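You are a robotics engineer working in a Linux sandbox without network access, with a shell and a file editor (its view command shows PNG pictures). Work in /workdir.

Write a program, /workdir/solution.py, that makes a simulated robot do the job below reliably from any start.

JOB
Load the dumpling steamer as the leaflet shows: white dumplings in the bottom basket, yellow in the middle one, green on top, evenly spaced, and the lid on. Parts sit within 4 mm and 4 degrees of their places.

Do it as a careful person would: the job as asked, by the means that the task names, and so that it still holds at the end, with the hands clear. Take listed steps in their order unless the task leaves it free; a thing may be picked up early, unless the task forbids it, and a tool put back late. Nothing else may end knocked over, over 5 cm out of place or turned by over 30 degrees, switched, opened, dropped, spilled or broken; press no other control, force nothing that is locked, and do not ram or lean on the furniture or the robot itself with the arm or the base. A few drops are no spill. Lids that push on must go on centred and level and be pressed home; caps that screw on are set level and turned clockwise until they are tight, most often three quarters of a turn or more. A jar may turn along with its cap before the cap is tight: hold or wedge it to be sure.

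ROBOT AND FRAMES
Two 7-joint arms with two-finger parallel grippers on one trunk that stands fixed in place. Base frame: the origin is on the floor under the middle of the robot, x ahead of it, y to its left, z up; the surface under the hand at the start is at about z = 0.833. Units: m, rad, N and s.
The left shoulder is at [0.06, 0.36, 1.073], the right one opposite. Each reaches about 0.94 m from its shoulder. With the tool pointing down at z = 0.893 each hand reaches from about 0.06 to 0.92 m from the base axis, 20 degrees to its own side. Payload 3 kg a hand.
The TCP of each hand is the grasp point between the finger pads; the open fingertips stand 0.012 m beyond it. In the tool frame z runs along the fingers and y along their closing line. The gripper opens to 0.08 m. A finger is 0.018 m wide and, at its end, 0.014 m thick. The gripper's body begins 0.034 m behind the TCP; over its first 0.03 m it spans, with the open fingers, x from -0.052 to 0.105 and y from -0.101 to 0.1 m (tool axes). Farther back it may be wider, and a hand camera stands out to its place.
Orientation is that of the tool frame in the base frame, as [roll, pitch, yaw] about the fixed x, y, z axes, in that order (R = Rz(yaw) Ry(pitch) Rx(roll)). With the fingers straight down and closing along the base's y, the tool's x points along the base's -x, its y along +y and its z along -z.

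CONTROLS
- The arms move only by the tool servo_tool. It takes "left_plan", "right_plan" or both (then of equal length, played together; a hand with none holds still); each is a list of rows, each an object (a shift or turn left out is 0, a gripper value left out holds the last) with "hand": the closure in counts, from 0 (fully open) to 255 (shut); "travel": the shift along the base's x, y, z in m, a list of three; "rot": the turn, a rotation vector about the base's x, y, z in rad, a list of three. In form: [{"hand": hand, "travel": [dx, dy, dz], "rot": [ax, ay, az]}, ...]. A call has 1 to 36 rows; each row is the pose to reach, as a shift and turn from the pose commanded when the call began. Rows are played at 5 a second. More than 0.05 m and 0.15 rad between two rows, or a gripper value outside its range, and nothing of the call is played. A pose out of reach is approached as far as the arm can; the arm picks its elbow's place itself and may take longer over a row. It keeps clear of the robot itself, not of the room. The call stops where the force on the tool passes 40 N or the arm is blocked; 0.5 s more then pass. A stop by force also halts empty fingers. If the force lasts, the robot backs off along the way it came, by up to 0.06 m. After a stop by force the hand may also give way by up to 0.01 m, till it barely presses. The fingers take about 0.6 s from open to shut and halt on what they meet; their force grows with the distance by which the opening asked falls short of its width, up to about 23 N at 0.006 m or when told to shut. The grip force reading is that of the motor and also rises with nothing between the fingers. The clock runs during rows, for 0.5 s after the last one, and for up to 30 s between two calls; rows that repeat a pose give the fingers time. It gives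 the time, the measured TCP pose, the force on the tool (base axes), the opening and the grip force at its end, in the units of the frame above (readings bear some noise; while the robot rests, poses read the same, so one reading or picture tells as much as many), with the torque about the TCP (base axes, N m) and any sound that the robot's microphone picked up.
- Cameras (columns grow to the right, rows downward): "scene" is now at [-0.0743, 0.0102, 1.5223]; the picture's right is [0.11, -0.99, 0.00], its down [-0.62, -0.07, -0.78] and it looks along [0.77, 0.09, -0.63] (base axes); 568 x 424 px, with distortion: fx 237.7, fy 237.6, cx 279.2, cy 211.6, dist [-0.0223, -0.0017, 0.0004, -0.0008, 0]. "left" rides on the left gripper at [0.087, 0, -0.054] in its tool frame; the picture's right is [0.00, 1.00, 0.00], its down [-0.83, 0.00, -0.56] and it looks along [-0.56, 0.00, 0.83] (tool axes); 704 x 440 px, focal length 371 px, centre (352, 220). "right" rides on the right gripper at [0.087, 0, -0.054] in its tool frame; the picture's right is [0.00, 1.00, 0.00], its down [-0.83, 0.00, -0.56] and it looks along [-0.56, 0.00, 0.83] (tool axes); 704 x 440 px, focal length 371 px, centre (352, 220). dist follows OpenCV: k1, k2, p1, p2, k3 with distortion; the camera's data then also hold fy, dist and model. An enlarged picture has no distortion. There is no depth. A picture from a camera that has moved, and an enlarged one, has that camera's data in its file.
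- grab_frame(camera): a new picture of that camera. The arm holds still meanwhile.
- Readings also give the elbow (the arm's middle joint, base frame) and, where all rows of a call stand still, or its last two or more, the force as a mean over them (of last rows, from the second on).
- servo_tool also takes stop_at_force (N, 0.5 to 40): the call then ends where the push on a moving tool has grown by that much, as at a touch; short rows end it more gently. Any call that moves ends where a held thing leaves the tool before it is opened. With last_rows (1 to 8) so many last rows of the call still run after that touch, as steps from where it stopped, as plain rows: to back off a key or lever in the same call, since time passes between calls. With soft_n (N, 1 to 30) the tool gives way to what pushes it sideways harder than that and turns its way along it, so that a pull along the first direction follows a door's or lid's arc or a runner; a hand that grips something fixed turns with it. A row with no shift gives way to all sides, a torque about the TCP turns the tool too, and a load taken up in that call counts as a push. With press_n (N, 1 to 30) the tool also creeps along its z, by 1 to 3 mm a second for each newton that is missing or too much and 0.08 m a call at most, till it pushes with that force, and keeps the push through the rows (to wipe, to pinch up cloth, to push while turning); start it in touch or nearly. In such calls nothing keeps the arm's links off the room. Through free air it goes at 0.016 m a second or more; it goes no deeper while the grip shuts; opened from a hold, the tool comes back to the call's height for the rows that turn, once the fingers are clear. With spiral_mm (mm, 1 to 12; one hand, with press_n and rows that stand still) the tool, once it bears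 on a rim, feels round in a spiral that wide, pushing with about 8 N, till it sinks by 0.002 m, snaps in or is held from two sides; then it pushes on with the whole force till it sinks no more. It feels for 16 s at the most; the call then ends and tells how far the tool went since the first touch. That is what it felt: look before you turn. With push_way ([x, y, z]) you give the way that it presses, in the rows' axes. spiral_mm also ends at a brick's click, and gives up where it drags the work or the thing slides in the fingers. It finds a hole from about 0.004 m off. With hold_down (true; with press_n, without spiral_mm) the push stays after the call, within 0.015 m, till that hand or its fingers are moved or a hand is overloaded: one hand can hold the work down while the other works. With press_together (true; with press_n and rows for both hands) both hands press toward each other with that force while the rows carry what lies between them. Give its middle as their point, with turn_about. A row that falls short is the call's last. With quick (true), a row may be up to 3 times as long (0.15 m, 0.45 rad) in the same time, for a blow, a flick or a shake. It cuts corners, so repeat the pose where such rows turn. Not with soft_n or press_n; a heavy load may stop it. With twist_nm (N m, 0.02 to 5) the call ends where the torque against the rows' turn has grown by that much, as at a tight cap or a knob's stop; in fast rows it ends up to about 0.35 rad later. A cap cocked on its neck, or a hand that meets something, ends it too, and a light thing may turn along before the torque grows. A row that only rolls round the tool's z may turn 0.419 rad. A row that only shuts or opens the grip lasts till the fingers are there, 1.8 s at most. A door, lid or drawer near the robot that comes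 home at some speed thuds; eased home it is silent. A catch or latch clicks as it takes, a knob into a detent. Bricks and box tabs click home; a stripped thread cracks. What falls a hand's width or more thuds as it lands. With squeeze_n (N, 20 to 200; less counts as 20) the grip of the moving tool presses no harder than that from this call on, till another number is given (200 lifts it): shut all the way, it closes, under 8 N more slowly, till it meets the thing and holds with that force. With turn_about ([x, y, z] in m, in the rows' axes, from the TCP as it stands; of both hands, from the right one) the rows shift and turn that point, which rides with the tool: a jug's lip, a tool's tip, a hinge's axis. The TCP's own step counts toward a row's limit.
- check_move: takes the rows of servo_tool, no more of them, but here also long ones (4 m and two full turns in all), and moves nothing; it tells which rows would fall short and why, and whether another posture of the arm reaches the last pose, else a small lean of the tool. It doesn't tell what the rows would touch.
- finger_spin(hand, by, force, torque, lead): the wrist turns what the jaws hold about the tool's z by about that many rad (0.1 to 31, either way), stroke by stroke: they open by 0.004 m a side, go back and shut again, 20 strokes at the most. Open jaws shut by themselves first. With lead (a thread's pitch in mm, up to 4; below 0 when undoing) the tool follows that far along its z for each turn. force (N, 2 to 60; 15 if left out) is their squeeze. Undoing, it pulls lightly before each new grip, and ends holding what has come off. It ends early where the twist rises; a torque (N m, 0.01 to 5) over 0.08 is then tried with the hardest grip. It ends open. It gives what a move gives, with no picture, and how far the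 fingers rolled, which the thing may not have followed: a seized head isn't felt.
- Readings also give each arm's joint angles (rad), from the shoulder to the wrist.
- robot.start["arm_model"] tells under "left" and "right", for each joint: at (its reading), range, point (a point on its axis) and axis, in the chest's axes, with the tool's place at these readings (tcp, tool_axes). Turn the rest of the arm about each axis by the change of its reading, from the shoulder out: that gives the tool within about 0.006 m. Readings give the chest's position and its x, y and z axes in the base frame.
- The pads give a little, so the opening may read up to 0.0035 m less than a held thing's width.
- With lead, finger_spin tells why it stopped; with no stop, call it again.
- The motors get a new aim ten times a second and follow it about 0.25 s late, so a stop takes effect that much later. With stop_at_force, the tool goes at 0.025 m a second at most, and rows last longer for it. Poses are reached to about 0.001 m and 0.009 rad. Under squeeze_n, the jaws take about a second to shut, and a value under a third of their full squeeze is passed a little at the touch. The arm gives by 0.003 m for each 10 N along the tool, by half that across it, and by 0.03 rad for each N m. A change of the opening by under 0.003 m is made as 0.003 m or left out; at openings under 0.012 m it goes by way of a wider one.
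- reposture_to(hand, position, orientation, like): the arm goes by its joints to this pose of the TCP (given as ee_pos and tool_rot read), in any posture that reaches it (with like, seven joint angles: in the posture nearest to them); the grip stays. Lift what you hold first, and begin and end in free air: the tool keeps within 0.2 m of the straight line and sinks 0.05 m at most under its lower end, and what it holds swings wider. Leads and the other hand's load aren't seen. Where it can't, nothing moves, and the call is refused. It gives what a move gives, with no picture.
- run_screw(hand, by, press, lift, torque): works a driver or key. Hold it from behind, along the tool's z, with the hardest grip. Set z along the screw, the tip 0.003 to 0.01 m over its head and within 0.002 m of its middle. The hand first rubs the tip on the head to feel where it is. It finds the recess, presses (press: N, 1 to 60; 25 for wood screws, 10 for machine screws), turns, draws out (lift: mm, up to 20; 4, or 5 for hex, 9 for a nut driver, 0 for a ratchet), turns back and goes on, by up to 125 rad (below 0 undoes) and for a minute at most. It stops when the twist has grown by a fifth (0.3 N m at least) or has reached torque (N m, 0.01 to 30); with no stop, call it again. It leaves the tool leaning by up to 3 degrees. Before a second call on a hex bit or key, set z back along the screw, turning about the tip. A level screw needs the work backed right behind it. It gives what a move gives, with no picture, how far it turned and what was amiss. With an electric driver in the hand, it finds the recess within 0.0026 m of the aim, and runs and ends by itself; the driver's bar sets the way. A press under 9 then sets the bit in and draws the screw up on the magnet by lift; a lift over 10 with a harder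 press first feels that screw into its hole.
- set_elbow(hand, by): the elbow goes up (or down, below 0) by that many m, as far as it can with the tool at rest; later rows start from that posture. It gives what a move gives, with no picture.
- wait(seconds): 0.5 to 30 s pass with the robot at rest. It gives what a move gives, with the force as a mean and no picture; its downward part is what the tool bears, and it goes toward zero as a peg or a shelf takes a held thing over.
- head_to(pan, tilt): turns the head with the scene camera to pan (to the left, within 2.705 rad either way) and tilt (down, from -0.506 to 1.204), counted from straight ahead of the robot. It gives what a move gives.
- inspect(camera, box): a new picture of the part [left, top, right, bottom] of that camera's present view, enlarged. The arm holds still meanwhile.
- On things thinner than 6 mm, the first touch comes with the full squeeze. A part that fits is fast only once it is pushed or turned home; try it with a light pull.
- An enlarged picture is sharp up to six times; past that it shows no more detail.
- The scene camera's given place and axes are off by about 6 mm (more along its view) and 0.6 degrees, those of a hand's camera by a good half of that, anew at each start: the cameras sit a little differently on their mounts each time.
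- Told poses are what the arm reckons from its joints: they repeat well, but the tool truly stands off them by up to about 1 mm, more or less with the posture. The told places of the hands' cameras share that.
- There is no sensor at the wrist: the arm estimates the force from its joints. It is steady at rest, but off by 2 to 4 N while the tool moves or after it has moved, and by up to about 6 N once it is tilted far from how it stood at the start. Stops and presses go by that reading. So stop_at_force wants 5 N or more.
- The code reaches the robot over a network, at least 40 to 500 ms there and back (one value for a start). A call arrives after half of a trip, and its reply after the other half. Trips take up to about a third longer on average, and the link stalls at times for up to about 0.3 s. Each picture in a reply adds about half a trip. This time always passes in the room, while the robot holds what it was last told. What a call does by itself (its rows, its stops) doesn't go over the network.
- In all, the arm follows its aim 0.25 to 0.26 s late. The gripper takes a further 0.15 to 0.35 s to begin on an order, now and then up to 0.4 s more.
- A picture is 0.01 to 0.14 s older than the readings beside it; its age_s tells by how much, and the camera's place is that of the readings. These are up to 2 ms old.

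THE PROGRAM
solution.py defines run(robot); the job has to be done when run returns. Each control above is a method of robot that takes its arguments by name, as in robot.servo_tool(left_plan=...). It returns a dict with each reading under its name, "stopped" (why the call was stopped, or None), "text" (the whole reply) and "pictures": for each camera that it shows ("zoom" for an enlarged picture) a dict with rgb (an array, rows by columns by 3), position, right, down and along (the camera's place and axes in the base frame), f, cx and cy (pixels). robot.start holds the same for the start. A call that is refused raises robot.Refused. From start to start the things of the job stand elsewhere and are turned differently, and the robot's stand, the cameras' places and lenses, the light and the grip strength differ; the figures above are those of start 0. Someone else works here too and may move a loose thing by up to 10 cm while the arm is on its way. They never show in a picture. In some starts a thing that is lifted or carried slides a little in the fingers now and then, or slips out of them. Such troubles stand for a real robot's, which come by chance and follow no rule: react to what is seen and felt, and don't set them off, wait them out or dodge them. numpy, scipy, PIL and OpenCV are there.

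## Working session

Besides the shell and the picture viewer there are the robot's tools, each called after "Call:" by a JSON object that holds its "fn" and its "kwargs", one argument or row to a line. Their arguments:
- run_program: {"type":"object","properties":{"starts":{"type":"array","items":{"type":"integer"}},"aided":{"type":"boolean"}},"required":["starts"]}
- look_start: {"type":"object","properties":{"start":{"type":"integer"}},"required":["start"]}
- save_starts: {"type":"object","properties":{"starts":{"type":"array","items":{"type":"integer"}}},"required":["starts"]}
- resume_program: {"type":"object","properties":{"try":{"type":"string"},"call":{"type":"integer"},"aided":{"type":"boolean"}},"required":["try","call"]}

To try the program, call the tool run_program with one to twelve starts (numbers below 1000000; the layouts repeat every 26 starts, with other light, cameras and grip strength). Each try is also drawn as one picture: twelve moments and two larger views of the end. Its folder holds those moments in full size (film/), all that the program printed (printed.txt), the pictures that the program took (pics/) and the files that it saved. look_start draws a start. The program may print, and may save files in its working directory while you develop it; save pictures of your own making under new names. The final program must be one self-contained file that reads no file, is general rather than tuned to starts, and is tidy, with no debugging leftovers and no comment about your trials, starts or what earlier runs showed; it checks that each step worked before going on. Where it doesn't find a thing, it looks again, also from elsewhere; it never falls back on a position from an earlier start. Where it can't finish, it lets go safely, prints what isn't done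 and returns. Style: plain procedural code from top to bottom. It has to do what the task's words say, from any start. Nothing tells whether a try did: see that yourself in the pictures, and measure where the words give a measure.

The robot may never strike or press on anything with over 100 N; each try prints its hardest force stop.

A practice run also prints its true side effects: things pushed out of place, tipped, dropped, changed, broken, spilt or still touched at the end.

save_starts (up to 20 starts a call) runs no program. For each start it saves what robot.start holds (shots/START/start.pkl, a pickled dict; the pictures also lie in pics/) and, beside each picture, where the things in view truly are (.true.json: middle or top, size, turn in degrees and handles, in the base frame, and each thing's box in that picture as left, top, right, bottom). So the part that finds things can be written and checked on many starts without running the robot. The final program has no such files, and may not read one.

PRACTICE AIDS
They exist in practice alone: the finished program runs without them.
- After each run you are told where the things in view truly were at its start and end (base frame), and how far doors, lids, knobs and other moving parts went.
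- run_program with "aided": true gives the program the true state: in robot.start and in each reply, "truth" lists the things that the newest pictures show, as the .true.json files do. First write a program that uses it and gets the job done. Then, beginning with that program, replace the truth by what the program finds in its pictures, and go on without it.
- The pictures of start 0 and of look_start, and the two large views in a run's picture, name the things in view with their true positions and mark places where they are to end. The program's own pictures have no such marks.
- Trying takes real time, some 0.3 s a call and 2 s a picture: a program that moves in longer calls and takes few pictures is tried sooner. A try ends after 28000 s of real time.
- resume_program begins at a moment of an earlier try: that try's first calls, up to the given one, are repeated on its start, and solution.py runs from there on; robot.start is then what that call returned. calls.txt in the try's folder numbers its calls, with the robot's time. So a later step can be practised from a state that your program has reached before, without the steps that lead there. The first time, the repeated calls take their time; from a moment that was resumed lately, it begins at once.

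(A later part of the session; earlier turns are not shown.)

```bash
cd /workdir; sed -n 420,860p dev/src.py
```

```text
        score += (sample(edges, np.dstack([spot.imag, spot.real])) @ [1, 1j] * (abs(normal) / normal) ** 2).real / 24
    dumplings = []
    for guess in peaks(grid, score * in_picture(view, project(view, grid), 12), least, int(0.03 / step)):
        colour = colour_of(view, guess + level_grid(np.zeros(3), 0.008, 0.002) @ view['axes'].T)
        if colour != 'bamboo':
            waist, support = fit_outline([view], guess - 0.003 * UP, UP, [0.01, 0.01, height_slack])
            if support > {'white': 0.55, 'grey': 0.72}.get(colour, 0.45):
                dumplings.append({'kind': colour.replace('grey', 'white'), 'centre': waist, 'axis': UP, 'support': support})
    return dumplings


# ---------------------------------------------------------------- reach and clearance

def pose(job, hand):
    readings = job['readings']
    return np.array(readings[hand + '_ee_pos']), Rotation.from_euler('xyz', readings[hand + '_tool_rot']).as_matrix()


def wrist(hand, position, rotation):
    """The place of the wrist joint, from the shoulder."""
    fingers = rotation[..., 2]
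    behind = position - HAND_LENGTH * fingers - SHOULDER[hand]
    across = behind - (behind * fingers).sum(-1, keepdims=True) * fingers
    return behind - WRIST_OFFSET * across / length(across)[..., None]


def bearing(hand, position):
    return np.angle((position - SHOULDER[hand]) @ [1, 1j, 0])


def wrist_turn(hand, position, rotation):
    """How far the last joint is from the middle of its range."""
    yaw = np.arctan2(-rotation[..., 0, 1], rotation[..., 1, 1])
    return wrap(yaw - bearing(hand, position) + SIDE[hand] * np.pi / 4)


def reach_to_spare(hand, position, rotation):
    spare = ARM_LENGTH - length(wrist(hand, position, rotation))
    return np.where(abs(wrist_turn(hand, position, rotation)) < 2.55, spare, -1.0)


def pull_in(hand, position, rotation):
    """The position, drawn level towards the shoulder as far as it is out of reach."""
    for _ in range(4):
        excess = (length(wrist(hand, position, rotation)) - ARM_LENGTH).clip(0)
        position = position - excess[..., None] * spokes(bearing(hand, position))
    return position


def hand_points(opening):
    """Points of the hand in the tool frame, each with a radius round it."""
    points = [(x, side * (opening / 2 + np.interp(z, [-0.022, -0.004], [0.026, 0.0145])), z, 0)
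              for side in (-1, 1) for z in (0.012, 0.004, -0.004, -0.01, -0.016, -0.022, -0.028, -0.034)
              for x in np.array([-1, 0, 1]) * np.interp(z, [-0.022, 0.004, 0.012], [0.0105, 0.009, 0.008])]
    points += [(x, side * (opening / 2 + y), 0.012, 0) for side in (-1, 1) for x in (-0.008, 0.008) for y in (0, 0.005, 0.01)]
    points += [(x, y, -0.034, 0) for x in (-0.022, 0.022) for y in np.linspace(-0.104, 0.104, 31)]
    points += [(x, y, z, 0) for x in (-0.033, 0.033) for y in np.linspace(-0.104, 0.104, 11) for z in (-0.05, -0.1)]
    points += [(x, y, -0.044, 0) for x in np.linspace(-0.052, -0.028, 5) for y in (-0.017, 0.017)]
    points += [(x, y, np.interp(x, [0.071, 0.096, 0.109], [-0.0635, -0.049, -0.07]), 0)
               for x in np.r_[np.linspace(0.04, 0.096, 10), 0.103, 0.109] for y in (-0.0125, 0.0125)]
    points += [(0, 0, z, 0.055) for z in (-0.14, -0.18, -0.22)]
    return np.array(points)


def obstacles(job, skip):
    """What stands on the table, as upright tubes: x, y, inner radius, outer radius, top."""
    tubes = []
    for thing in job['things'] + job['inside'] + job['stack'][-1:]:
        x, y, z = thing['centre']
        if thing is skip:
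            continue
        if thing['kind'] in COLOURS:
            tubes.append((x, y, -1, 0.019, z + 0.019))
        elif thing['kind'] == 'lid':
            tubes += [(x, y, -1, 0.073, z), (x, y, -1, 0.012, z + 0.018)]
        else:
            tubes += [(x, y, 0.066, 0.073, z), (x, y, -1, 0.07, z - FLOOR - 0.002)]
    for pot in job['stack'][:1]:
        tubes += [(*(pot['centre'] + side * 0.075 * spokes(job['handles']))[:2], -1, 0.025, TABLE + 0.055)
                  for side in (-1, 1)]
    return tubes


def inside_board(job, points):
    """How far points lie within the board's outline; below zero outside it."""
    if job['board'] is None:
        return np.full(points.shape[:-1], -1.0)
    local = (points - job['board']['centre']) @ turn(job['board']['angle'] * UP)
    return BOARD_HALF - abs(local[..., :2]).max(-1)


def surface(job, points):
    """The height of the table or the board at these places."""
    return TABLE + BOARD_THICKNESS * (inside_board(job, points) > 0)


def clearance(job, hand, positions, rotations, opening, target=None):
    """The least distance from hand, forearm and load to anything but the target, for each of many poses.

    With a target, the hand also keeps out of the unknown space behind it and behind the pot.
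    """
    local = np.vstack([hand_points(opening)] + ([job['load']['ball']] if job['load'] else []))
    joint = SHOULDER[hand] + wrist(hand, positions, rotations)
    forearm = joint[:, None] - np.array([0, 0.08, 0.16, 0.24])[:, None] * spokes(bearing(hand, joint))[:, None]
    points = np.concatenate([positions[:, None] + local[:, :3] @ rotations.transpose(0, 2, 1), forearm], 1)
    points, radii = points.astype(np.float32), np.r_[local[:, 3], [0.07] * 4].astype(np.float32)
    bottoms = points[..., 2] - radii
    lowest = bottoms.min(0)
    low = lowest < TABLE + 0.05
    above_board = np.maximum(bottoms[:, low] - TABLE - BOARD_THICKNESS + 0.003, -inside_board(job, points[:, low]) - 0.002)
    least = np.minimum(bottoms.min(1) - TABLE + 0.003, above_board.min(1, initial=1))
    for x, y, inner, outer, top in obstacles(job, target):
        low = lowest < top + 0.03
        if low.any() and apart(positions, np.array([x, y, 0])).min() < (0.22 if top < TABLE + 0.08 else 0.6):
            radius = np.hypot(points[:, low, 0] - x, points[:, low, 1] - y)
            beside = np.maximum(radius - outer, inner - radius) - radii[low]
            least = np.minimum(least, np.maximum(beside, bottoms[:, low] - top).min(1))
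    if target is not None:
        back = max([target['centre'][0] + 0.085] + [pot['centre'][0] + 0.17 for pot in job['stack'][:1]])
        least = np.minimum(least, back - (points[..., 0] + radii).max(1))
    return least


def merit(job, hand, positions, rotations, opening, target, room):
    """How good poses are: their clearance up to room, and some reach to spare; -inf where they can't be used."""
    spare = reach_to_spare(hand, positions, rotations)
    usable = spare > 0
    free = np.full(spare.shape, -1.0)
    for rise in (0.0, 0.02, 0.045):
        if usable.any():
            raised = pull_in(hand, positions[usable] + rise * UP, rotations[usable])
            gap = clearance(job, hand, raised, rotations[usable], opening, target)
            free[usable] = gap if rise == 0 else np.minimum(gap, free[usable])
            usable &= (free > 0.0008) & (spare < 0.02)
    twist = abs(wrist_turn(hand, positions, rotations) - SIDE[hand] * np.pi / 4)
    return np.where(free > 0.0008, free.clip(0, room) - room + 0.15 * (spare.clip(0, 0.02) - 0.02) - 0.0001 * twist, -np.inf)


# ---------------------------------------------------------------- moving

def leg(hand, start, end, step):
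    """Poses from start to end, all within reach, with the last joint turning the way that its range allows."""
    (p0, r0), (p1, r1) = start, end
    swing = wrist_turn(hand, p1, r1) + bearing(hand, p1) - wrist_turn(hand, p0, r0) - bearing(hand, p0)
    rest = Rotation.from_matrix(turn(-swing * UP) @ r1 @ r0.T).as_rotvec()
    for count in range(int(max(length(p1 - p0) / step, np.hypot(swing, length(rest)) / 0.11)) + 1, 500):
        shares = np.arange(1, count + 1)[:, None] / count
        rotations = turn(shares * swing * UP) @ turn(shares * rest) @ r0
        positions = pull_in(hand, p0 + shares * (p1 - p0), rotations)
        if length(np.diff(positions, axis=0, prepend=[p0])).max() < 0.048:
            break
    return positions, rotations


def holding(job, hand):
    """Whether the load is still there: a basket or lid keeps the fingers apart, a dumpling is seen between them."""
    load, (here, facing) = job['load'], pose(job, hand)
    if load['kind'] not in COLOURS:
        return job['readings'][hand + '_opening'] > 0.0025
    view = look(job, hand)
    return any(fit_outline([view], here + facing @ load['centre'] - sag * UP, facing @ load['axis'], 0.003)[1] > 0.37
               for sag in (0.0, 0.006))


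def move(job, hand, position, rotation, step=0.03, **options):
    """One straight move, taken up again where a false alarm about the load cut it short. True if it got there."""
    for _ in range(8):
        here, facing = pose(job, hand)
        positions, rotations = leg(hand, (here, facing), (position, rotation), step)
        rows = [{'travel': (p - here).tolist(), 'rot': Rotation.from_matrix(r @ facing.T).as_rotvec().tolist()}
                for p, r in zip(positions[:26], rotations)]
        try:
            job['readings'] = job['robot'].servo_tool(**{hand + '_plan': rows}, **options)
        except job['robot'].Refused:
            return False
        stopped = job['readings']['stopped'] or ''
        if 'held thing' in stopped:
            if job['load'] and not holding(job, hand):
                return False
        elif stopped or len(rows) == len(positions):
            break
    here, facing = pose(job, hand)
    return length(here - positions[-1]) < 0.005 and length(Rotation.from_matrix(facing @ rotation.T).as_rotvec()) < 0.05


def travel(job, hand, position, rotation):
    """Up, across at the lowest height that clears everything, and down. The other hand makes way first."""
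    for other in job['busy'] - {hand}:
        park(job, other)
    job['busy'] = {hand}
    start = pose(job, hand)
    for height in np.arange(max(start[0][2], position[2]), max(start[0][2], position[2], 1.24) + 0.01, 0.015):
        rise, across = [(pull_in(hand, np.r_[p[:2], height], r), r) for p, r in (start, (position, rotation))]
        if clearance(job, hand, *leg(hand, rise, across, 0.015), job['readings'][hand + '_opening']).min() > 0.018:
            break
    step = 0.02 if job['load'] else 0.04
    corners = [corner for corner, end in ((rise, start[0]), (across, position)) if height > end[2] + 0.003]
    return all(move(job, hand, *stop, step) for stop in corners + [(position, rotation)])


def park(job, hand):
    job['busy'] = {hand}
    travel(job, hand, np.array([0.44, SIDE[hand] * 0.6, 1.17]), tool(0.0))
    job['busy'] = set()


def lower(job, hand, position, rotation):
    """Goes level to above a pose and feels its way down to it; gives the height that it stopped short by."""
    if move(job, hand, np.r_[position[:2], min(pose(job, hand)[0][2], position[2] + 0.05)], rotation, 0.01):
        for _ in range(3):
            before = pose(job, hand)[0][2]
            move(job, hand, position, rotation, 0.005, stop_at_force=6)
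            height = pose(job, hand)[0][2]
            if height - position[2] < 0.004 or before - height < 0.0015:
                break
    return pose(job, hand)[0][2] - position[2]


def lift(job, hand, height):
    here, facing = pose(job, hand)
    return move(job, hand, here + height * UP, facing, 0.01)


def set_opening(job, hand, width):
    job['readings'] = job['robot'].servo_tool(**{hand + '_plan': [{'hand': 255 * (1 - width / 0.08)}]})
    return job['readings'][hand + '_opening']


def let_go(job, hand, width):
    set_opening(job, hand, width)
    job['load'] = None
    lift(job, hand, 0.05)


def put_back(job, hand, origin, width):
    """Sets the load down where it was taken from; if it seems lost, the fingers open just above that place."""
    if travel(job, hand, origin[0] + 0.05 * UP, origin[1]) and holding(job, hand):
        lower(job, hand, origin[0] - 0.001 * UP, origin[1])
    let_go(job, hand, width)


# ---------------------------------------------------------------- looking

def look(job, hand):
    """A view from a hand camera. Its told place is off by a fixed shift, which shows against the tool's pose."""
    picture, camera = job['robot'].grab_frame(camera=hand)['pictures'][hand], job['cameras'][hand]
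    here, facing = pose(job, hand)
    camera['shifts'].append(picture['position'] - here - facing @ CAMERA)
    return make_view({**picture, 'position': picture['position'] - np.median(camera['shifts'], 0)}, camera['mount'])


def calibrate(job, hand):
    """Finds how a camera sits on its mount by looking at the fingers."""
    for _ in range(3):
        mount = find_mount(look(job, hand), *pose(job, hand), job['readings'][hand + '_opening'])
        if mount is not None:
            job['cameras'][hand]['mount'] = mount
            return True
        here, facing = pose(job, hand)
        move(job, hand, here + 0.02 * UP, turn(0.4 * UP) @ facing)
    return False


def level_camera(job, hand):
    """Finds how a camera is tipped: things seen from one place, at two turns of the hand, have to coincide."""
    mount, step = job['cameras'][hand]['mount'], 0.0004
    for thing in sorted(job['things'], key=lambda thing: apart(thing['centre'], SHOULDER[hand]))[:3]:
        point, maps, levers = thing['centre'], [], []
        for aside in (-1.5, 1.5):
            rotation = tool(bearing(hand, point) + SIDE[hand] * (aside - np.pi / 4), -CAMERA_TILT)
            travel(job, hand, point + 0.33 * UP - rotation @ CAMERA, rotation)
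            view, (here, facing) = look(job, hand), pose(job, hand)
            maps.append(abs(edge_directions(view, level_grid(point, 0.09, step))).astype(np.float32))
            levers.append(np.cross(view['axes'].T[:2], point - here)[:, :2].T)
        match = cv2.matchTemplate(maps[0], maps[1][25:-25, 25:-25], cv2.TM_CCOEFF_NORMED)
        shift = (np.array(np.unravel_index(match.argmax(), match.shape)) - 25) * step
        if match.max() > 0.6 and length(shift) < 0.009:
            tip = np.r_[np.linalg.lstsq(levers[1] - levers[0], shift, rcond=0.1)[0], 0]
            mount += np.r_[np.cross(tip, view['axes'].T @ facing @ CAMERA), tip]
            return


def look_at(job, hand, centre, distance, slant=0.15, attempt=0):
    """A near view of a point, by this hand or else the other; each further attempt is from another side."""
    yaws, tilts = np.meshgrid(YAWS[::2], np.linspace(-0.7, 0.3, 11))
    rotations = tool(yaws.ravel(), tilts.ravel())
    sights = rotations @ [-np.sin(0.43), 0, np.cos(0.43)]
    positions = centre - distance * sights - rotations @ CAMERA
    for hand in sorted(SIDE, key=lambda side: side != hand):
        aside = wrist_turn(hand, positions, rotations) - SIDE[hand] * (0.8, -0.8, 2.2, -2.2)[attempt % 4]
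        score = merit(job, hand, positions, rotations, 0.08, {'centre': centre}, 0.025)
        score -= 0.02 * abs(np.arccos(-sights[:, 2]) - slant) + (0.008 if attempt else 0.002) * abs(aside)
        best = score.argmax()
        if np.isfinite(score[best]) and travel(job, hand, positions[best], rotations[best]):
            break
    return look(job, hand)


def behind_stack(job, view, point):
    for top in job['stack'][-1:]:
        rise = min(1, (top['centre'][2] - point[2]) / (view['eye'][2] - point[2]))
        return apart(point + np.linspace(0, rise, 30)[:, None] * (view['eye'] - point), top['centre']).min() < 0.08
    return False


def overlaps(thing, other):
    return apart(thing['centre'], other['centre']) < sum(0.012 if t['kind'] in COLOURS else 0.06 for t in (thing, other))


def notice(job, view, kinds):
    """Brings the list of loose things up to date with what a view shows of those kinds."""
    middle = on_plane(view, view['middle'], TABLE * UP) * [1, 1, 0]
    half = min(0.38, view['eye'][2] - TABLE)
    found = find_dumplings(view, middle + (TABLE + WAIST + 0.005) * UP, half) if 'white' in kinds else []
    for dumpling in found:
        height = max(dumpling['centre'][2], surface(job, dumpling['centre']) + WAIST)
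        dumpling['centre'] = on_plane(view, project(view, dumpling['centre']), height * UP)
    found += [ring for kind in HEIGHT if kind in kinds
              for ring in find_rings(view, kind, middle + (TABLE + HEIGHT[kind]) * UP, half)
              if ring['support'] > 0.45 and kind_of_ring(view, ring['centre']) == kind]
    found = [thing for thing in found if not behind_stack(job, view, thing['centre'])
             and not any(overlaps(thing, other) and other['support'] > thing['support'] for other in found)
             and all(apart(thing['centre'], spot) > 0.012 for spot in job['mistakes'])]
    for thing in job['things']:
        pixel = project(view, thing['centre'])
        margin = view['f'] * (0.03 if thing['kind'] in COLOURS else 0.085) / length(thing['centre'] - view['eye'])
        plain = (in_picture(view, pixel, margin) and pixel[1] + margin < 330 and thing['kind'] in kinds
                 and abs(thing['centre'] - middle)[:2].max() < half and not behind_stack(job, view, thing['centre']))
        if not plain and not any(overlaps(thing, new) for new in found):
            found.append(thing)
    job['things'] = found


def loose(job, kind):
    return [thing for thing in job['things'] if thing['kind'] == kind]


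def nearest(things, point, within):
    things = [thing for thing in things if apart(thing['centre'], point) < within]
    return min(things, key=lambda thing: apart(thing['centre'], point), default=None)


def survey(job, kind, wanted):
    """Looks over the table, from one place after another, till it knows of as many things of a kind as wanted."""
    middle = job['stack'][0]['centre'][1] if job['stack'] else 0.0
    hands = ('left', 'right') if kind in ('pot', 'basket') else ('right', 'left')
    for x, aside, yaw in ((0.6, 0.2, 0.0), (0.5, 0.03, 0.0), (0.66, 0.36, 0.5), (0.6, 0.33, -0.5)):
        for hand in hands:
            travel(job, hand, np.array([x, middle + SIDE[hand] * aside, 1.17]), tool(-SIDE[hand] * yaw))
            view = look(job, hand)
            notice(job, view, COLOURS + ('basket', 'lid') + ('pot',) * (not job['stack']))
            dumplings = [thing['centre'] for thing in job['things'] if thing['kind'] in COLOURS]
            if hand == 'right' and dumplings:
                job['board'] = find_board(view, np.median(dumplings, 0)) or job['board']
            if len(loose(job, kind)) >= wanted:
                return True
    job['mistakes'] = []
    return bool(loose(job, kind))


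def look_closely(job, hand, thing, failures):
    """Looks at a loose thing from near, after a failure from elsewhere; gives it as it is now, or None if it is gone."""
    dumpling = thing['kind'] in COLOURS
    for attempt in (failures, failures + 1):
        view = look_at(job, hand, thing['centre'], 0.16 if dumpling else 0.22, 0.15 + 0.25 * (attempt % 2), attempt)
        notice(job, view, COLOURS + (() if dumpling else (thing['kind'],)))
        found = nearest(loose(job, thing['kind']), thing['centre'], 0.03)
        if found is not None and found is not thing and length(found['centre'] - view['eye']) < 0.3:
            if dumpling:
                measure_dumpling(view, found, surface(job, found['centre']), 0.006)
            if found['support'] > (0.5 if dumpling else 0.6):
                return found
    job['things'] = [other for other in job['things'] if apart(other['centre'], thing['centre']) > 0.03]
    job['mistakes'].append(thing['centre'])
    return None


def look_at_stack(job, hand, kind=None, wanted=0):
    """Measures the stack's top anew, with what lies in it; looks again if that is fewer dumplings than wanted.

    Given a kind, a part of that kind that is found to lie on the stack becomes its top.
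    """
    seen = False
    for attempt in range(4):
        top = job['stack'][-1]
        seat = top['centre'] + (HEIGHT[kind] - FOOT) * UP if kind else top['centre']
        view = look_at(job, hand, seat, 0.2 + 0.06 * (attempt > 1 and not seen), 0.15, attempt)
        old = find_rings(view, top['kind'], top['centre'], 0.12, 0.05)[:1]
        new = find_rings(view, kind, seat, 0.12, 0.05)[:1] if kind else []
        ring = max(old + new, key=lambda ring: ring['support'], default=None)
        if ring is None or ring['support'] < 0.6:
            continue
        if old and ring is old[0]:
            shift = (ring['centre'] - top['centre']) * [1, 1, 0]
            for part in job['stack']:
                part['centre'] = part['centre'] + shift
        else:
            job['stack'].append(ring)
        seen, job['inside'] = True, []
        if ring['kind'] == 'basket':
            waist = ring['centre'] + (WAIST - FLOOR) * UP
            for dumpling in find_dumplings(view, waist, 0.055, 0.001, 0.35):
                if apart(dumpling['centre'], waist) < 0.055:
                    measure_dumpling(view, dumpling, waist[2] - WAIST, 0.001)
                    job['inside'].append(dumpling)
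        if len(job['inside']) >= wanted:
            break
    return seen


def find_pot(job):
    """Finds the pot, and the direction of its handles from two views that agree."""
    angles = []
    for distance in (0.3, 0.36, 0.27, 0.33, 0.4):
        if not loose(job, 'pot') and not survey(job, 'pot', 1):
            return False
        pot = max(loose(job, 'pot'), key=lambda thing: thing['support'])
        view = look_at(job, 'left' if pot['centre'][1] > -0.1 else 'right', pot['centre'], distance, 0.45)
        job['things'] = [thing for thing in job['things'] if thing['kind'] != 'pot']
        for pot in find_rings(view, 'pot', pot['centre'], 0.1)[:1]:
            angle = find_handles(view, pot)
            agreeing = [other for other in angles if abs(wrap(other - angle, np.pi)) < 0.03]
            if agreeing:
                pot['centre'][2] = TABLE + HEIGHT['pot']
                job['stack'], job['handles'] = [pot], angle + wrap(agreeing[0] - angle, np.pi) / 2
                return True
            angles.append(angle)
            job['things'].append(pot)
    return False


# ---------------------------------------------------------------- baskets and lid

def part_grips(part):
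    """The grips on a part, in its own frame: a basket by its wall, the lid by its knob."""
    if part['kind'] == 'basket':
        yaws, tilts, sides = (a.ravel() for a in np.meshgrid(YAWS, np.radians([0, -7, 7, -14, 14]), [-1, 1]))
        rotations = tool(yaws, tilts)
        return 0.069 * sides[:, None] * rotations[..., 1] - 0.018 * UP - 0.004 * rotations[..., 2], rotations, tilts
    yaws, tilts = (a.ravel() for a in np.meshgrid(YAWS, np.radians([-50, -44, -37, -30, -20, 0, 20])))
    rotations = tool(yaws, tilts)
```

```bash
cd /workdir; sed -n 860,1300p dev/src.py; cat dev/wrap.py; cat dev/mk.sh; cat dev/x3.py
```

```text
    rotations = tool(yaws, tilts)
    return KNOB * UP - 0.0065 * rotations[..., 2], rotations, tilts / 3


def seat_of(job, kind):
    """Where the next part belongs: on the top rim, as near to the pot's axis as its play allows."""
    top, pot = job['stack'][-1]['centre'], job['stack'][0]['centre']
    return top + ((pot - top) * [1, 1, 0]).clip(-0.0007, 0.0007) + (HEIGHT[kind] - FOOT) * UP


def plan_part(job, parts):
    """The best part, hand, grip and turn; a part that can't be turned into line at once is turned part of the way."""
    best, plan = -np.inf, None
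    for part in parts:
        kind, period = part['kind'], 2 * np.pi / GRAIN_FOLD[part['kind']]
        offsets, rotations, tilts = part_grips(part)
        seat, lean = seat_of(job, kind), leaning(part['axis'])
        needed = wrap(job['handles'] - part['grain'] - 0.3, period) + 0.3
        for hand in SIDE:
            picks = merit(job, hand, part['centre'] + offsets @ lean.T, lean @ rotations, OPEN[kind], part, 0.015)
            usable = np.flatnonzero(np.isfinite(picks))
            for angle in (needed, needed - np.sign(needed) * period, needed / 2, 0.0) if len(usable) else ():
                spin = turn(angle * UP)
                puts = merit(job, hand, seat + offsets[usable] @ spin.T, spin @ rotations[usable], OPEN[kind],
                             {'centre': seat}, 0.015)
                score = picks[usable] + puts - 0.01 * abs(tilts[usable]) - 0.002 * abs(angle - needed)
                score -= 0.1 * abs(wrap(angle - needed, period)) + 0.05 * apart(part['centre'], seat * [0.8, 1, 1])
                if score.max() > best:
                    best, i = score.max(), usable[score.argmax()]
                    plan = {'hand': hand, 'part': part, 'offset': offsets[i], 'rotation': rotations[i], 'spin': spin}
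    return plan


def sight_ring(job, hand, ring, offset, rotation):
    """Goes to just above a grip on a ring; gives how far off the ring is seen from there, or None if it is gone."""
    if not travel(job, hand, ring['centre'] + offset + 0.07 * UP, rotation):
        return None
    lean = 0.05 if ring['axis'][2] < 0.9995 else 1e-4
    found = fit_ring(look(job, hand), ring['kind'], ring['centre'], [0.02, 0.02, 0.005, lean, lean])
    there = found['support'] > 0.42 and apart(found['centre'], ring['centre']) < 0.007
    return (found['centre'] - ring['centre']) * [1, 1, 0] if there else None


def held_part(job, hand, kind, grip):
    """The centre and axis of the held part in the tool frame: those of grip, unless it is seen to have slid."""
    here, facing = pose(job, hand)
    view = look(job, hand)
    fits = [fit_ring(view, kind, here + facing @ grip[0] - sag * UP, [0.003, 0.003, 0.004, 0.04, 0.04], True)
            for sag in (0.0, 0.004, 0.009)]
    ring = max(fits, key=lambda fit: fit['support'])
    centre, axis = facing.T @ (ring['centre'] - here), facing.T @ ring['axis']
    slid = length(centre - grip[0]) > 0.0025 or length(axis - grip[1]) > 0.03
    return (centre, axis) if slid and ring['support'] > 0.2 else grip


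def carry_part(job, plan):
    """Takes a basket or the lid and seats it on the stack; one that won't seat goes back where it was.

    Seat and part are both sighted from the same place above the grip, so that the camera's errors cancel.
    """
    hand, part, kind = plan['hand'], plan['part'], plan['part']['kind']
    lean, seat, put = leaning(part['axis']), seat_of(job, kind), plan['spin'] @ plan['rotation']
    on_stack = apart(part['centre'], seat) < 0.05
    set_opening(job, hand, OPEN[kind])
    seat_shift = None if on_stack else sight_ring(job, hand, job['stack'][-1], plan['spin'] @ plan['offset'], put)
    shift = sight_ring(job, hand, part, lean @ plan['offset'], lean @ plan['rotation'])
    if shift is None or (seat_shift is None and not on_stack):
        return
    seat, centre = seat + (shift if on_stack else seat_shift), part['centre'] + shift
    if (lower(job, hand, centre + lean @ plan['offset'], lean @ plan['rotation']) > 0.004
            or not 0.0025 < set_opening(job, hand, 0.0) < 0.028):
        let_go(job, hand, OPEN[kind])
        return
    origin = pose(job, hand)
    grip = (origin[1].T @ (centre - origin[0]), plan['rotation'].T @ UP)
    grip[0][1] = -plan['offset'] @ plan['rotation'][:, 1]
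    job['things'] = [thing for thing in job['things'] if thing is not part]
    job['load'] = {'kind': kind, 'ball': np.r_[grip[0] + (0.075 - HEIGHT[kind]) * grip[1], 0.075]}
    if lift(job, hand, 0.02) and holding(job, hand) and travel(job, hand, seat - put @ grip[0] + 0.025 * UP, put):
        for nudge in np.vstack([np.zeros((2, 3)), 0.0025 * circle(4)]):
            grip = held_part(job, hand, kind, grip)
            put = leaning(put @ grip[1]).T @ put
            if lower(job, hand, seat + nudge - put @ grip[0] - 0.001 * UP, put) < 0.0045 and holding(job, hand):
                let_go(job, hand, OPEN[kind])
                return
            if not (lift(job, hand, 0.018) and holding(job, hand)):
                break
    put_back(job, hand, origin, OPEN[kind])


def seated(job, play):
    """Whether the top part sits level and right down on the one below, within play of where it belongs."""
    top = job['stack'][-1]
    seat = seat_of({'stack': job['stack'][:-1]}, top['kind'])
    return abs(top['centre'][2] - seat[2]) < 0.003 and top['axis'][2] > np.cos(0.035) and apart(top['centre'], seat) < play


def stack_part(job, kind):
    """Puts a basket or the lid on the stack, with its slats or weave in line with the handles."""
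    count, corrections = len(job['stack']) + 1, 0
    for failures in range(8):
        if len(job['stack']) < count:
            plan = survey(job, kind, 1) and plan_part(job, loose(job, kind))
            part = plan and look_closely(job, plan['hand'], plan['part'], failures)
            plan = part and plan_part(job, [part])
            if not plan or not look_at_stack(job, plan['hand'], kind) or len(job['stack']) == count:
                continue
        else:
            corrections += 1
            job['inside'] = []
            plan = plan_part(job, [job['stack'].pop()])
        if not plan:
            return False
        carry_part(job, plan)
        if not look_at_stack(job, plan['hand'], kind):
            return False
        top = job['stack'][-1]
        if len(job['stack']) == count and seated(job, 0.0018 + 0.0005 * corrections):
            if abs(wrap(top['grain'] - job['handles'], 2 * np.pi / GRAIN_FOLD[kind])) < 0.04 + 0.01 * corrections:
                top['centre'][2] = job['stack'][-2]['centre'][2] + HEIGHT[kind] - FOOT
                return True
    return False


# ---------------------------------------------------------------- dumplings

def dumpling_grips(job, hand, dumpling, opening):
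    """For each tilt to the dumpling's axis and each depth of grip: the merit and rotation of the best yaw."""
    yaws, tilts, depths = np.meshgrid(YAWS, TILTS, DEPTHS, indexing='ij')
    rotations = leaning(dumpling['axis']) @ tool(yaws, tilts)
    positions = dumpling['centre'] - depths[..., None] * rotations[..., 2]
    level = (abs(rotations[..., 2, 1]) < 0.1) & (rotations[..., 2, 2] < -0.55)
    score = np.full(yaws.shape, -np.inf)
    score[level] = merit(job, hand, positions[level], rotations[level], opening, dumpling, 0.004)
    score -= 0.01 * abs(rotations[..., 2, 1]) + 0.001 * abs(tilts) + 30 * (depths - DEPTHS[0]) ** 2
    best = score.argmax(0)
    return score.max(0), np.take_along_axis(rotations, best[None, :, :, None, None], 0)[0]


def best_carry(picks, puts):
    """The best grip that does for taking up and for putting down: merit, both rotations, depth."""
    both = picks[0] + puts[0]
    best = np.unravel_index(both.argmax(), both.shape)
    return {'merit': both[best], 'pick': picks[1][best], 'put': puts[1][best], 'depth': DEPTHS[best[1]]}


def places(job):
    """The three places in the top basket, as dumplings' centres."""
    top, pot = job['stack'][-1]['centre'], job['stack'][0]['centre']
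    middle = top + (pot - top) * [0.5, 0.5, 0] + (WAIST - FLOOR) * UP
    return middle + PLACE_RADIUS * spokes(job['handles'] + PLACE_ANGLES)


def resting_spots(job, dumpling):
    """Free flat spots among the things on the table that both hands come near to, on the board if possible."""
    pot = job['stack'][0]['centre']
    spots = level_grid(pot * [1, 1, 0], 0.3, 0.01).reshape(-1, 3)
    inside = inside_board(job, spots)
    spots[:, 2] = surface(job, spots) + WAIST
    room = np.min([apart(spots, np.array([x, y, 0])) - outer for x, y, _, outer, _ in obstacles(job, None)], 0)
    stretch = np.max([apart(spots, shoulder) for shoulder in SHOULDER.values()], 0)
    score = room.clip(0, 0.075) - (stretch - 0.72).clip(0) + 0.03 * (inside > 0) - 0.1 * apart(spots, dumpling['centre'])
    score[(room < 0.04) | ((inside < 0.024) & (inside > -0.045)) | (spots[:, 0] < job['front'] + 0.02)] = -np.inf
    chosen = []
    while len(chosen) < 6 and np.isfinite(score.max()):
        chosen.append(spots[score.argmax()])
        score[apart(spots, chosen[-1]) < 0.035] = -np.inf
    return chosen


def plan_righting(job, dumpling):
    """A carry to a free spot that rolls a toppled dumpling towards upright, as far as the hand can tilt."""
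    yaws, tilts = (a.ravel() for a in np.meshgrid(YAWS, RIGHTING_TILTS))
    rotations = tool(yaws, tilts)
    offsets = -DEPTHS[0] * rotations[..., 2]
    askew = abs(rotations[..., 1] @ dumpling['axis'])
    lean = np.arctan2(spokes(yaws) @ dumpling['axis'], dumpling['axis'][2])
    remaining = abs(wrap((lean + tilts)[:, None] - tilts))
    best, plan = -np.inf, None
    for hand in SIDE:
        picks = merit(job, hand, dumpling['centre'] + offsets, rotations, OPEN['dumpling'], dumpling, 0.004)
        picks = np.where(askew < 0.35, picks - 0.04 * askew, -np.inf)
        for spot in resting_spots(job, dumpling) if np.isfinite(picks.max()) else ():
            target = spot + (LYING_WAIST - WAIST) * UP
            puts = merit(job, hand, target + offsets, rotations, OPEN['dumpling'], {'centre': target}, 0.008)
            leeway = np.tile(np.isfinite(puts).reshape(-1, len(YAWS)).mean(0), len(RIGHTING_TILTS))
            score = picks[:, None] + puts + 0.007 * leeway - 0.02 * remaining.clip(0.4)
            if score.max() > best:
                best, (i, j) = score.max(), np.unravel_index(score.argmax(), score.shape)
                plan = {'hand': hand, 'dumpling': dumpling, 'pick': rotations[i], 'put': rotations[j],
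                        'depth': DEPTHS[0], 'target': target, 'final': False}
    return plan


def plan_dumpling(job, dumplings, targets, looked_with=None):
    """The next carry: straight to a place if any hand can, else to a spot from which one can."""
    if dumplings[0]['axis'][2] < 0.65:
        return plan_righting(job, dumplings[0])
    picks = {(hand, i): dumpling_grips(job, hand, dumpling, OPEN['dumpling'])
             for hand in SIDE for i, dumpling in enumerate(dumplings)}
    others = {**job, 'inside': [d for d in job['inside'] if not any(d is moved for moved in dumplings[:1])]}
    puts = {(hand, j): dumpling_grips(others, hand, {'centre': target, 'axis': UP}, OPEN['release'])
            for hand in SIDE for j, target in enumerate(targets)}
    carries = [[max(({**best_carry(picks[hand, i], puts[hand, j]), 'hand': hand, 'dumpling': dumpling, 'target': target}
                     for hand in SIDE), key=lambda carry: carry['merit'] + 0.002 * (carry['hand'] == looked_with))
                for j, target in enumerate(targets)] for i, dumpling in enumerate(dumplings)]
    merits = np.array([[max(carry['merit'], -1) for carry in row] for row in carries])
    i, j = max(zip(*linear_sum_assignment(-merits)), key=lambda pair: merits[pair])
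    if merits[i, j] > -1:
        return {**carries[i][j], 'final': True}
    (hand, i), reachable = max(picks.items(), key=lambda item: item[1][0].max())
    for spot in resting_spots(job, dumplings[i]) if np.isfinite(reachable[0].max()) else ():
        rests = {h: dumpling_grips(job, h, {'centre': spot, 'axis': UP}, OPEN['dumpling']) for h in SIDE}
        carry = best_carry(reachable, rests[hand])
        onward = max(best_carry(rests[h], grips)['merit'] for (h, _), grips in puts.items())
        if np.isfinite(carry['merit'] + onward):
            return {**carry, 'hand': hand, 'dumpling': dumplings[i], 'target': spot, 'final': False}
    return None


def grip_gently(job, hand):
    """Closes on a dumpling in two steps: to just short of it, then by the least step that the fingers make."""
    for _ in range(4):
        opening = set_opening(job, hand, 0.0376)
        if 0.037 < opening < 0.0385:
            set_opening(job, hand, opening - 0.0022)
            return True
        set_opening(job, hand, OPEN['release'])
    return False


def sight_basket(job, hand):
    """How far off the top basket is seen from where the hand is, or None if it is gone."""
    top = job['stack'][-1]['centre']
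    rim = fit_ring(look(job, hand), 'basket', top, [0.004, 0.004, 0.001, 1e-4, 1e-4])
    return (rim['centre'] - top) * [1, 1, 0] if rim['support'] > 0.42 else None


def sight_dumpling(job, hand, dumpling):
    """How far off a dumpling on the table is seen from where the hand is, or None if it is gone."""
    view, slack = look(job, hand), [0.01, 0.01, 0.004]
    centre, support = fit_outline([view], dumpling['centre'], dumpling['axis'], slack)
    if support < 0.45 or apart(centre, dumpling['centre']) > 0.006:
        return None
    return fit_outline([view, dumpling['view']], dumpling['centre'], dumpling['axis'], slack)[0] - dumpling['centre']


def carry_dumpling(job, plan):
    """Takes a dumpling and sets it down at the plan's target; True if it was let go there."""
    hand, dumpling, grip = plan['hand'], plan['dumpling'], plan['depth'] * UP
    in_basket = any(dumpling is other for other in job['inside'])
    width = OPEN['release'] if in_basket else OPEN['dumpling']
    position, target = dumpling['centre'] - plan['pick'] @ grip, plan['target'] - plan['put'] @ grip
    set_opening(job, hand, width)
    if not travel(job, hand, position + (0.075 if in_basket else 0.05) * UP, plan['pick']):
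        return False
    shift = sight_basket(job, hand) if in_basket else sight_dumpling(job, hand, dumpling)
    if shift is None:
        return False
    if lower(job, hand, position + shift, plan['pick']) > 0.004 or not grip_gently(job, hand):
        let_go(job, hand, width)
        return False
    origin = pose(job, hand)
    job['things'] = [thing for thing in job['things'] if thing is not dumpling]
    job['inside'] = [thing for thing in job['inside'] if thing is not dumpling]
    axis = plan['pick'].T @ dumpling['axis']
    job['load'] = {'kind': dumpling['kind'], 'centre': grip, 'axis': axis, 'ball': np.r_[grip + 0.011 * axis, 0.02]}
    above = target + (0.075 if plan['final'] else 0.04) * UP
    if lift(job, hand, 0.045) and holding(job, hand) and travel(job, hand, above, plan['put']) and holding(job, hand):
        shift = sight_basket(job, hand) if plan['final'] else np.zeros(3)
        if shift is not None and lower(job, hand, target + shift - 0.0005 * UP, plan['put']) < 0.005:
            let_go(job, hand, OPEN['release'])
            return True
    put_back(job, hand, origin, OPEN['release'])
    return False


def fill_basket(job, colour):
    """Brings three dumplings of a colour to their places in the top basket."""
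    corrections, failures, outdated = 0, 0, True
    for _ in range(24):
        targets, strays = [], list(job['inside'])
        for place in places(job):
            dumpling = nearest([d for d in strays if d['axis'] is UP], place, min(0.0024 + 0.0003 * corrections, 0.0036))
            strays = [d for d in strays if d is not dumpling]
            targets += [place] * (dumpling is None)
        if not targets:
            return True
        if strays:
            corrections += 1
            plan = plan_dumpling(job, strays[:1], [min(targets, key=lambda place: apart(place, strays[0]['centre']))])
        else:
            if outdated or len(loose(job, colour)) < len(targets):
                survey(job, colour, len(targets))
            plan = loose(job, colour) and plan_dumpling(job, loose(job, colour), targets)
            if plan:
                hand = plan['hand']
                dumpling = look_closely(job, hand, plan['dumpling'], failures)
                plan = dumpling and plan_dumpling(job, [dumpling], [plan['target']] if plan['final'] else targets, hand)
        carried = bool(plan) and carry_dumpling(job, plan)
        placed = carried and plan['final']
        failures, outdated = 0 if carried else failures + 1, not placed
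        if not look_at_stack(job, plan['hand'] if plan else 'left', None, len(job['inside']) + placed):
            return False
    return False


# ---------------------------------------------------------------- the job

def run(robot):
    job = {'robot': robot, 'readings': robot.start, 'busy': set(SIDE), 'load': None,
           'cameras': {hand: {'shifts': [], 'mount': np.zeros(6)} for hand in SIDE},
           'things': [], 'mistakes': [], 'board': None, 'stack': [], 'handles': None, 'inside': [], 'front': None}
    steps = [(stack_part, 'basket'), (fill_basket, 'white'), (stack_part, 'basket'), (fill_basket, 'yellow'),
             (stack_part, 'basket'), (fill_basket, 'green'), (stack_part, 'lid')]
    if calibrate(job, 'left') and calibrate(job, 'right') and find_pot(job):
        survey(job, 'basket', 3)
        survey(job, 'lid', 1)
        level_camera(job, 'right')
        level_camera(job, 'left')
        job['front'] = min(thing['centre'][0] - (0.019 if thing['kind'] in COLOURS else 0.072)
                           for thing in job['things'] + job['stack'])
        while steps and steps[0][0](job, steps[0][1]):
            steps.pop(0)
    for hand in list(job['busy']):
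        park(job, hand)
    print('Not done: ' + ', '.join(what for _, what in steps) if steps else 'The steamer is loaded.')


# ================= debug wrapper
import pickle as _pk, time as _time, traceback as _tb
_D = {'n': 0, 'stack': [], 'rec': [], 'truth': None, 't': 0.0, 'job': None, 'f': None}
np.set_printoptions(precision=4, suppress=True, linewidth=220)
def _log(*a):
    _D['f'].write('%3d %6.1f %s%s\n' % (_D['n'], _D['t'], '  ' * len(_D['stack']), ' '.join(str(x) for x in a))); _D['f'].flush()
class _Proxy:
    def __init__(s, r): s.r = r; s.start = r.start; s.Refused = r.Refused
    def __getattr__(s, name):
        def call(**kw):
            _D['n'] += 1
            out = getattr(s.r, name)(**kw)
            _D['t'] = out.get('time_s', _D['t'])
            if 'truth' in out and name == 'grab_frame': _D['truth'] = out['truth']
            job = _D['job']
            _D['rec'].append({'n': _D['n'], 'name': name, 'stack': list(_D['stack']), 'kw': kw, 'out': {k: v for k, v in out.items() if k != 'pictures'},
                              'pics': {c: {k: v for k, v in p.items() if k != 'rgb'} for c, p in out.get('pictures', {}).items()},
                              'cams': {h: (c['mount'].copy(), list(c['shifts'])) for h, c in job['cameras'].items()} if job else {}, 'poses': {h: pose(job, h) for h in SIDE} if job else {}})
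            if name in ('servo_tool', 'wait'):
                h = 'left' if 'left_plan' in kw else 'right' if 'right_plan' in kw else _D.get('h', 'left'); _D['h'] = h
                R = Rotation.from_euler('xyz', out[h + '_tool_rot']).as_matrix()
                _log('.', name[:5], h, len(kw.get(h + '_plan', [])), np.array(out[h + '_ee_pos']), _desc(R), 'open %.1f ff %.1f' % (out[h + '_opening'] * 1e3, out[h + '_finger_force']),
                     'F', np.round(out[h + '_wrist_force'], 1), ('STOP ' + out['stopped'][:60]) if out['stopped'] else '', 'SHORT' if 'short' in out['text'] else '',
                     [l for l in out['text'].split('\n') if 'sound' in l or 'heard' in l] or '')
            else: _log('.', name, kw)
            return out
        return call
def _desc(R): return '%.0f/%.0f' % (np.degrees(np.arctan2(-R[0, 1], R[1, 1])), np.degrees(np.arcsin(-R[2, 0])))
def _tr(t):
    T = [x for x in _D['truth'] or [] if t['kind'] in x['name'] and apart(np.array(x['centre']), t['centre']) < 0.03]
    if not T: return ''
    off = 0.005 if t['kind'] in COLOURS else 0
    x = min(T, key=lambda x: length(np.array(x['centre']) - t['centre'] - (0.005 if off else -0.025) * UP))
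    z = x['centre'][2] - 0.005 if off else x['foot_top_z'][1] - (0.017 if t['kind'] == 'lid' else 0)
    return ' [err %s yaw %s tilt %s]' % (np.round((t['centre'] - np.r_[x['centre'][:2], z]) * 1e3, 1), x['yaw'], x['tilt'])
def _s(x):
    if isinstance(x, dict) and 'kind' in x:
        return '<%s %s lean %.1f sup %.2f%s%s>%s' % (x['kind'], x['centre'], np.degrees(np.arccos(min(1, x.get('axis', UP)[2]))), x.get('support', -1),
            ' grain %.1f' % np.degrees(x['grain']) if x.get('grain') is not None else '', ' crown %.2f' % x['crown'] if 'crown' in x else '', _tr(x))
    if isinstance(x, dict) and 'pick' in x: return 'PLAN %s %s pick %s put %s depth %.4f merit %.4f target %s final %s' % (x['hand'], _s(x['dumpling']), _desc(x['pick']), _desc(x['put']), x['depth'], x.get('merit', 0), x['target'], x['final'])
    if isinstance(x, dict) and 'spin' in x: return 'PLAN %s %s pick %s put %s' % (x['hand'], _s(x['part']), _desc(x['rotation']), _desc(x['spin'] @ x['rotation']))
    if isinstance(x, dict) and 'rgb' in x: return 'view'
    if isinstance(x, dict) and 'robot' in x: return ''
    if isinstance(x, (list, tuple)): return '(' + ', '.join(_s(y) for y in x) + ')' if len(x) < 4 else '[%d]' % len(x)
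    if isinstance(x, np.ndarray) and x.shape == (3, 3): return _desc(x)
    if isinstance(x, float): return '%.4f' % x
    return str(x)
def _wrap(name, quiet=False):
    f = globals()[name]
    def g(*a, **k):
        if a and isinstance(a[0], dict) and 'robot' in a[0] and _D['job'] is None: _D['job'] = a[0]
        if not quiet: _log('>', name, *[_s(x) for x in a if not name.startswith('plan')])
        _D['stack'].append(name); t0 = _time.process_time()
        try: r = f(*a, **k)
        finally: _D['stack'].pop()
        if not quiet or quiet == 1 or r is False: _log('<', name, _s(r), 'cpu %.1f' % (_time.process_time() - t0))
        job = _D['job']
        if name == 'look_at_stack':
            for t in job['stack'][-1:] + job['inside']: _log('      =', _s(t), ('off %.1f' % (1e3 * apart(places(job), t['centre']).min())) if t['kind'] in COLOURS else '')
        if name == 'survey':
            _log('      =', ' '.join('%s(%.3f,%.3f)' % (t['kind'][:3], *t['centre'][:2]) for t in job['things']), job['board'])
        if name == 'find_pot': _log('      =', [_s(t) for t in job['stack']], np.degrees(job['handles'] or 0))
        if name in ('calibrate', 'level_camera'): _log('      =', job['cameras'][a[1]]['mount'] * 1e3)
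        if name in ('fill_basket', 'stack_part'):
            T = [t for t in _D['truth'] or [] if 'board' not in t['name'] and apart(np.array(t['centre']), job['stack'][0]['centre']) < 0.07]
            _log('      TRUTH', [(t['name'][:9], t['centre'], t['yaw'], t['tilt']) for t in T])
        return r
    globals()[name] = g
for _n in _LOUD.split():
    if _n in globals(): _wrap(_n)
for _n in _RESULT.split():
    if _n in globals(): _wrap(_n, 1)
for _n in 'move travel'.split(): _wrap(_n, 2)
_run = run
def run(robot):
    _D['f'] = open('log.txt', 'w')
    try: _run(_Proxy(robot))
    except Exception: _log(_tb.format_exc()); print(_tb.format_exc()[-600:])
    _pk.dump(_D['rec'], open('rec.pkl', 'wb'))
    print('calls', _D['n'], 'time', _D['t'], 'cpu %.0f' % _time.process_time())
#!/bin/bash
cd /workdir
{ cat dev/src.py; echo; echo "_LOUD='calibrate level_camera find_pot survey look_closely look_at_stack stack_part carry_part fill_basket carry_dumpling park put_back'"
echo "_RESULT='plan_part plan_dumpling held_part sight_ring sight_basket sight_dumpling grip_gently holding lower seated find_handles'"; cat dev/wrap.py; cat "$@" </dev/null; } > solution.py
python -m py_compile solution.py && echo made


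_X = {'drops': 0, 'calls': 0, 'armed': True}
_holding, _stack_part, _carry = holding, stack_part, carry_dumpling
def stack_part(job, kind):
    _X['calls'] += 1
    return _X['calls'] == 1 and _stack_part(job, kind)
def carry_dumpling(job, plan):
    r = _carry(job, plan)
    if r and plan['final']: _X['armed'] = True
    T = [t for t in job['robot'].grab_frame(camera=plan['hand'])['truth'] if 'white' in t['name']]
    _log('      WHITE', [(t['centre'], t['tilt']) for t in T])
    return r
def holding(job, hand):
    if job['load']['kind'] == 'white' and _X['armed'] and _X['drops'] < 3:
        _X['armed'] = False; _X['drops'] += 1
        here, facing = pose(job, hand); pot = job['stack'][0]['centre']
        spot = np.array([0.70, pot[1] - 0.17 - 0.02 * _X['drops'], 0.965])
        travel(job, hand, spot, facing @ turn([0, 0.75, 0]))
        set_opening(job, hand, 0.046); set_opening(job, hand, 0.035); _log('DROPPED')
    return _holding(job, hand)
```

```bash
cd /workdir; ls runs | tail -40; cat dev/rec.py; cat dev/ed.py; cat dev/score.py
```

```text
009_start0
009_start15
010_start15
010_start8
011_start15
012_start11
012_start25
012_start6
013_start1
013_start14
013_start21
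013_start24
013_start4
013_start7
014_start0
015_start0
016_start0
017_start0
017_start11
017_start16
017_start3
018_start11
018_start15
018_start2
018_start25
018_start6
018_start8
019_start0
019_start12
019_start13
019_start3
019_start5
019_start7
020_start7
021_start0
021_start12
021_start5
022_start0
022_start12
022_start5
import sys,pickle,glob,numpy as np,cv2
sys.path.insert(0,'/workdir/dev')
import src
from src import *
from PIL import Image
np.set_printoptions(precision=4,suppress=True,linewidth=200)
_C={}
def folder(run): return glob.glob('/workdir/runs/%s'%(run.replace('_','_start') if '_' in run else run+'*'))[0]
def rec(run):
    if run not in _C: _C[run]={r['n']:r for r in pickle.load(open(folder(run)+'/rec.pkl','rb'))}
    return _C[run]
def picfile(run,n):
    files=sorted([f for f in glob.glob(folder(run)+'/pics/*.png') if not f.split('/')[-1].startswith('000')],key=lambda f:int(f.split('/')[-1].split('_')[0]))
    ns=[k for k,r in rec(run).items() if r['pics']]
    return files[len(files)-len(ns)+ns.index(n)]
def getview(run,n):
    r=rec(run)[n]; (h,p),=r['pics'].items(); p=dict(p); p['rgb']=np.array(Image.open(picfile(run,n)).convert('RGB'))
    if 'cams' in r:
        m,sh=r['cams'][h]; p['position']=p['position']-np.median(sh+[p['position']-r['poses'][h][0]-r['poses'][h][1]@CAMERA],0)
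    else: m=r['mounts'][h] if r['mounts'].get(h) is not None else np.zeros(6)
    v=make_view(p,m); v['pose']=r['poses'][h]; v['truth']=r['out'].get('truth'); v['hand']=h; v['pic']=p; v['stack']=r['stack']
    return v
def show(run,ns,out='/tmp/m.png',cols=2,w=704,rot=180):
    ims=[]
    for n in ns:
        rn,n=n if isinstance(n,tuple) else (run,n)
        f=picfile(rn,n); i=Image.open(f).convert('RGB').rotate(rot); i=np.array(i.resize((w,int(i.height*w/i.width)),Image.LANCZOS))
        cv2.putText(i,'%s:%d'%(rn,n),(5,20),0,0.6,(255,0,0),2); ims.append(i)
    tile(ims,out,cols)
def tile(ims,out='/tmp/m.png',cols=2):
    H=max(i.shape[0] for i in ims); W=max(i.shape[1] for i in ims); S=np.zeros((H*((len(ims)+cols-1)//cols),W*cols,3),np.uint8)
    for k,i in enumerate(ims): S[(k//cols)*H:(k//cols)*H+i.shape[0],(k%cols)*W:(k%cols)*W+i.shape[1]]=i
    Image.fromarray(S).save(out)
def draw(v,pts,col=(255,0,0),im=None,s=2):
    if im is None: im=cv2.resize(v['rgb'].astype(np.uint8),None,fx=s,fy=s,interpolation=cv2.INTER_CUBIC)
    for u in project(v,pts).reshape(-1,2): cv2.circle(im,tuple(np.round((u+0.5)*s-0.5).clip(-9999,9999).astype(int).tolist()),1,col,-1)
    return im
def outline(v,c,axis=UP):
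    body=np.concatenate([r*circle(60)+h*UP for r,h in DUMPLING])@leaning(axis).T
    return c+body[(project(v,c+body)@circle(60)[:,:2].T).argmax(0)]
if __name__=='__main__':
    show(sys.argv[1],[int(a) for a in sys.argv[4:]],cols=int(sys.argv[2]),w=int(sys.argv[3]))
import re
class Src:
    def __init__(s): s.t=open('/workdir/dev/src.py').read()
    def fn(s,name,new):
        m=re.search(r'^def %s\(.*?(?=^def |^# -----|\Z)'%name,s.t,re.S|re.M); assert m,name
        s.t=s.t[:m.start()]+(new.strip('\n')+'\n\n\n' if new.strip() else '')+s.t[m.end():]
    def rep(s,a,b):
        assert s.t.count(a)==1,(s.t.count(a),a); s.t=s.t.replace(a,b)
    def save(s): open('/workdir/dev/src.py','w').write(s.t.rstrip('\n')+'\n')
import sys,glob,re,pickle,numpy as np
def score(d):
    L=open(d+'/log.txt').read().split('\n')
    try: R=pickle.load(open(d+'/rec.pkl','rb'))
    except Exception: R=[]
    last={}
    for r in R:
        for t in r['out'].get('truth') or []:
            last[t.get('id',t['name'])]=t
    out=d.split('/')[-1].ljust(16)
    Ts=[eval(l.split('TRUTH')[1]) for l in L if 'TRUTH' in l]
    pot=[t for t in last.values() if 'pot' in t['name']]
    if pot and Ts:
        p=np.array(pot[0]['centre'][:2]); rings={}; dum={}
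        for T in Ts:
            for n,c,yaw,tilt in T:
                c=np.array(c)
                if 'bamboo' in n: rings[int(round((c[2]-0.924)/0.048))]=(c,yaw,tilt)
                elif 'pot' not in n:
                    k=int(round((c[2]-0.921)/0.049)); a=int(np.round((np.degrees(np.arctan2(*(c[:2]-p)[::-1]))-90)/120))%3
                    dum[k,a]=(c,tilt,n)
        out+='rings '+' '.join('%.1f/%d'%(1e3*np.linalg.norm(c[:2]-p),abs((yaw+45)%90-45)) for k,(c,yaw,tilt) in sorted(rings.items()))+' | dump '
        for (k,a),(c,tilt,n) in sorted(dum.items()):
            o=0.034*np.array([np.cos(np.radians(90+120*a)),np.sin(np.radians(90+120*a))]); e=1e3*np.linalg.norm(c[:2]-p-o)
            if k in rings:
                y=np.radians((rings[k][1]+45)%90-45); ob=np.array([[np.cos(y),-np.sin(y)],[np.sin(y),np.cos(y)]])@o
                e=max(e,1e3*np.linalg.norm(c[:2]-rings[k][0][:2]-ob))
            out+='%s%.1f%s '%(n[0] if a==0 else '',e,'(t%d)'%tilt if tilt>3 else '')
    cnt=lambda s:sum(s in l for l in L)
    out+='| parts %d dumps %d surveys %d short %d back %d false %d none %d tb %d'%(cnt('> carry_part'),cnt('> carry_dumpling'),cnt('> survey'),cnt('SHORT'),cnt('> put_back'),cnt('< move False'),sum(bool(re.search(r'< \w+ None',l)) and not re.search('park|carry_part|level_cam|put_back',l) for l in L),cnt('Traceback'))
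    print(out)
for a in sys.argv[1:]:
    for d in sorted(glob.glob('/workdir/runs/%s*'%a),key=lambda d:int(d.split('start')[-1])): score(d)
```

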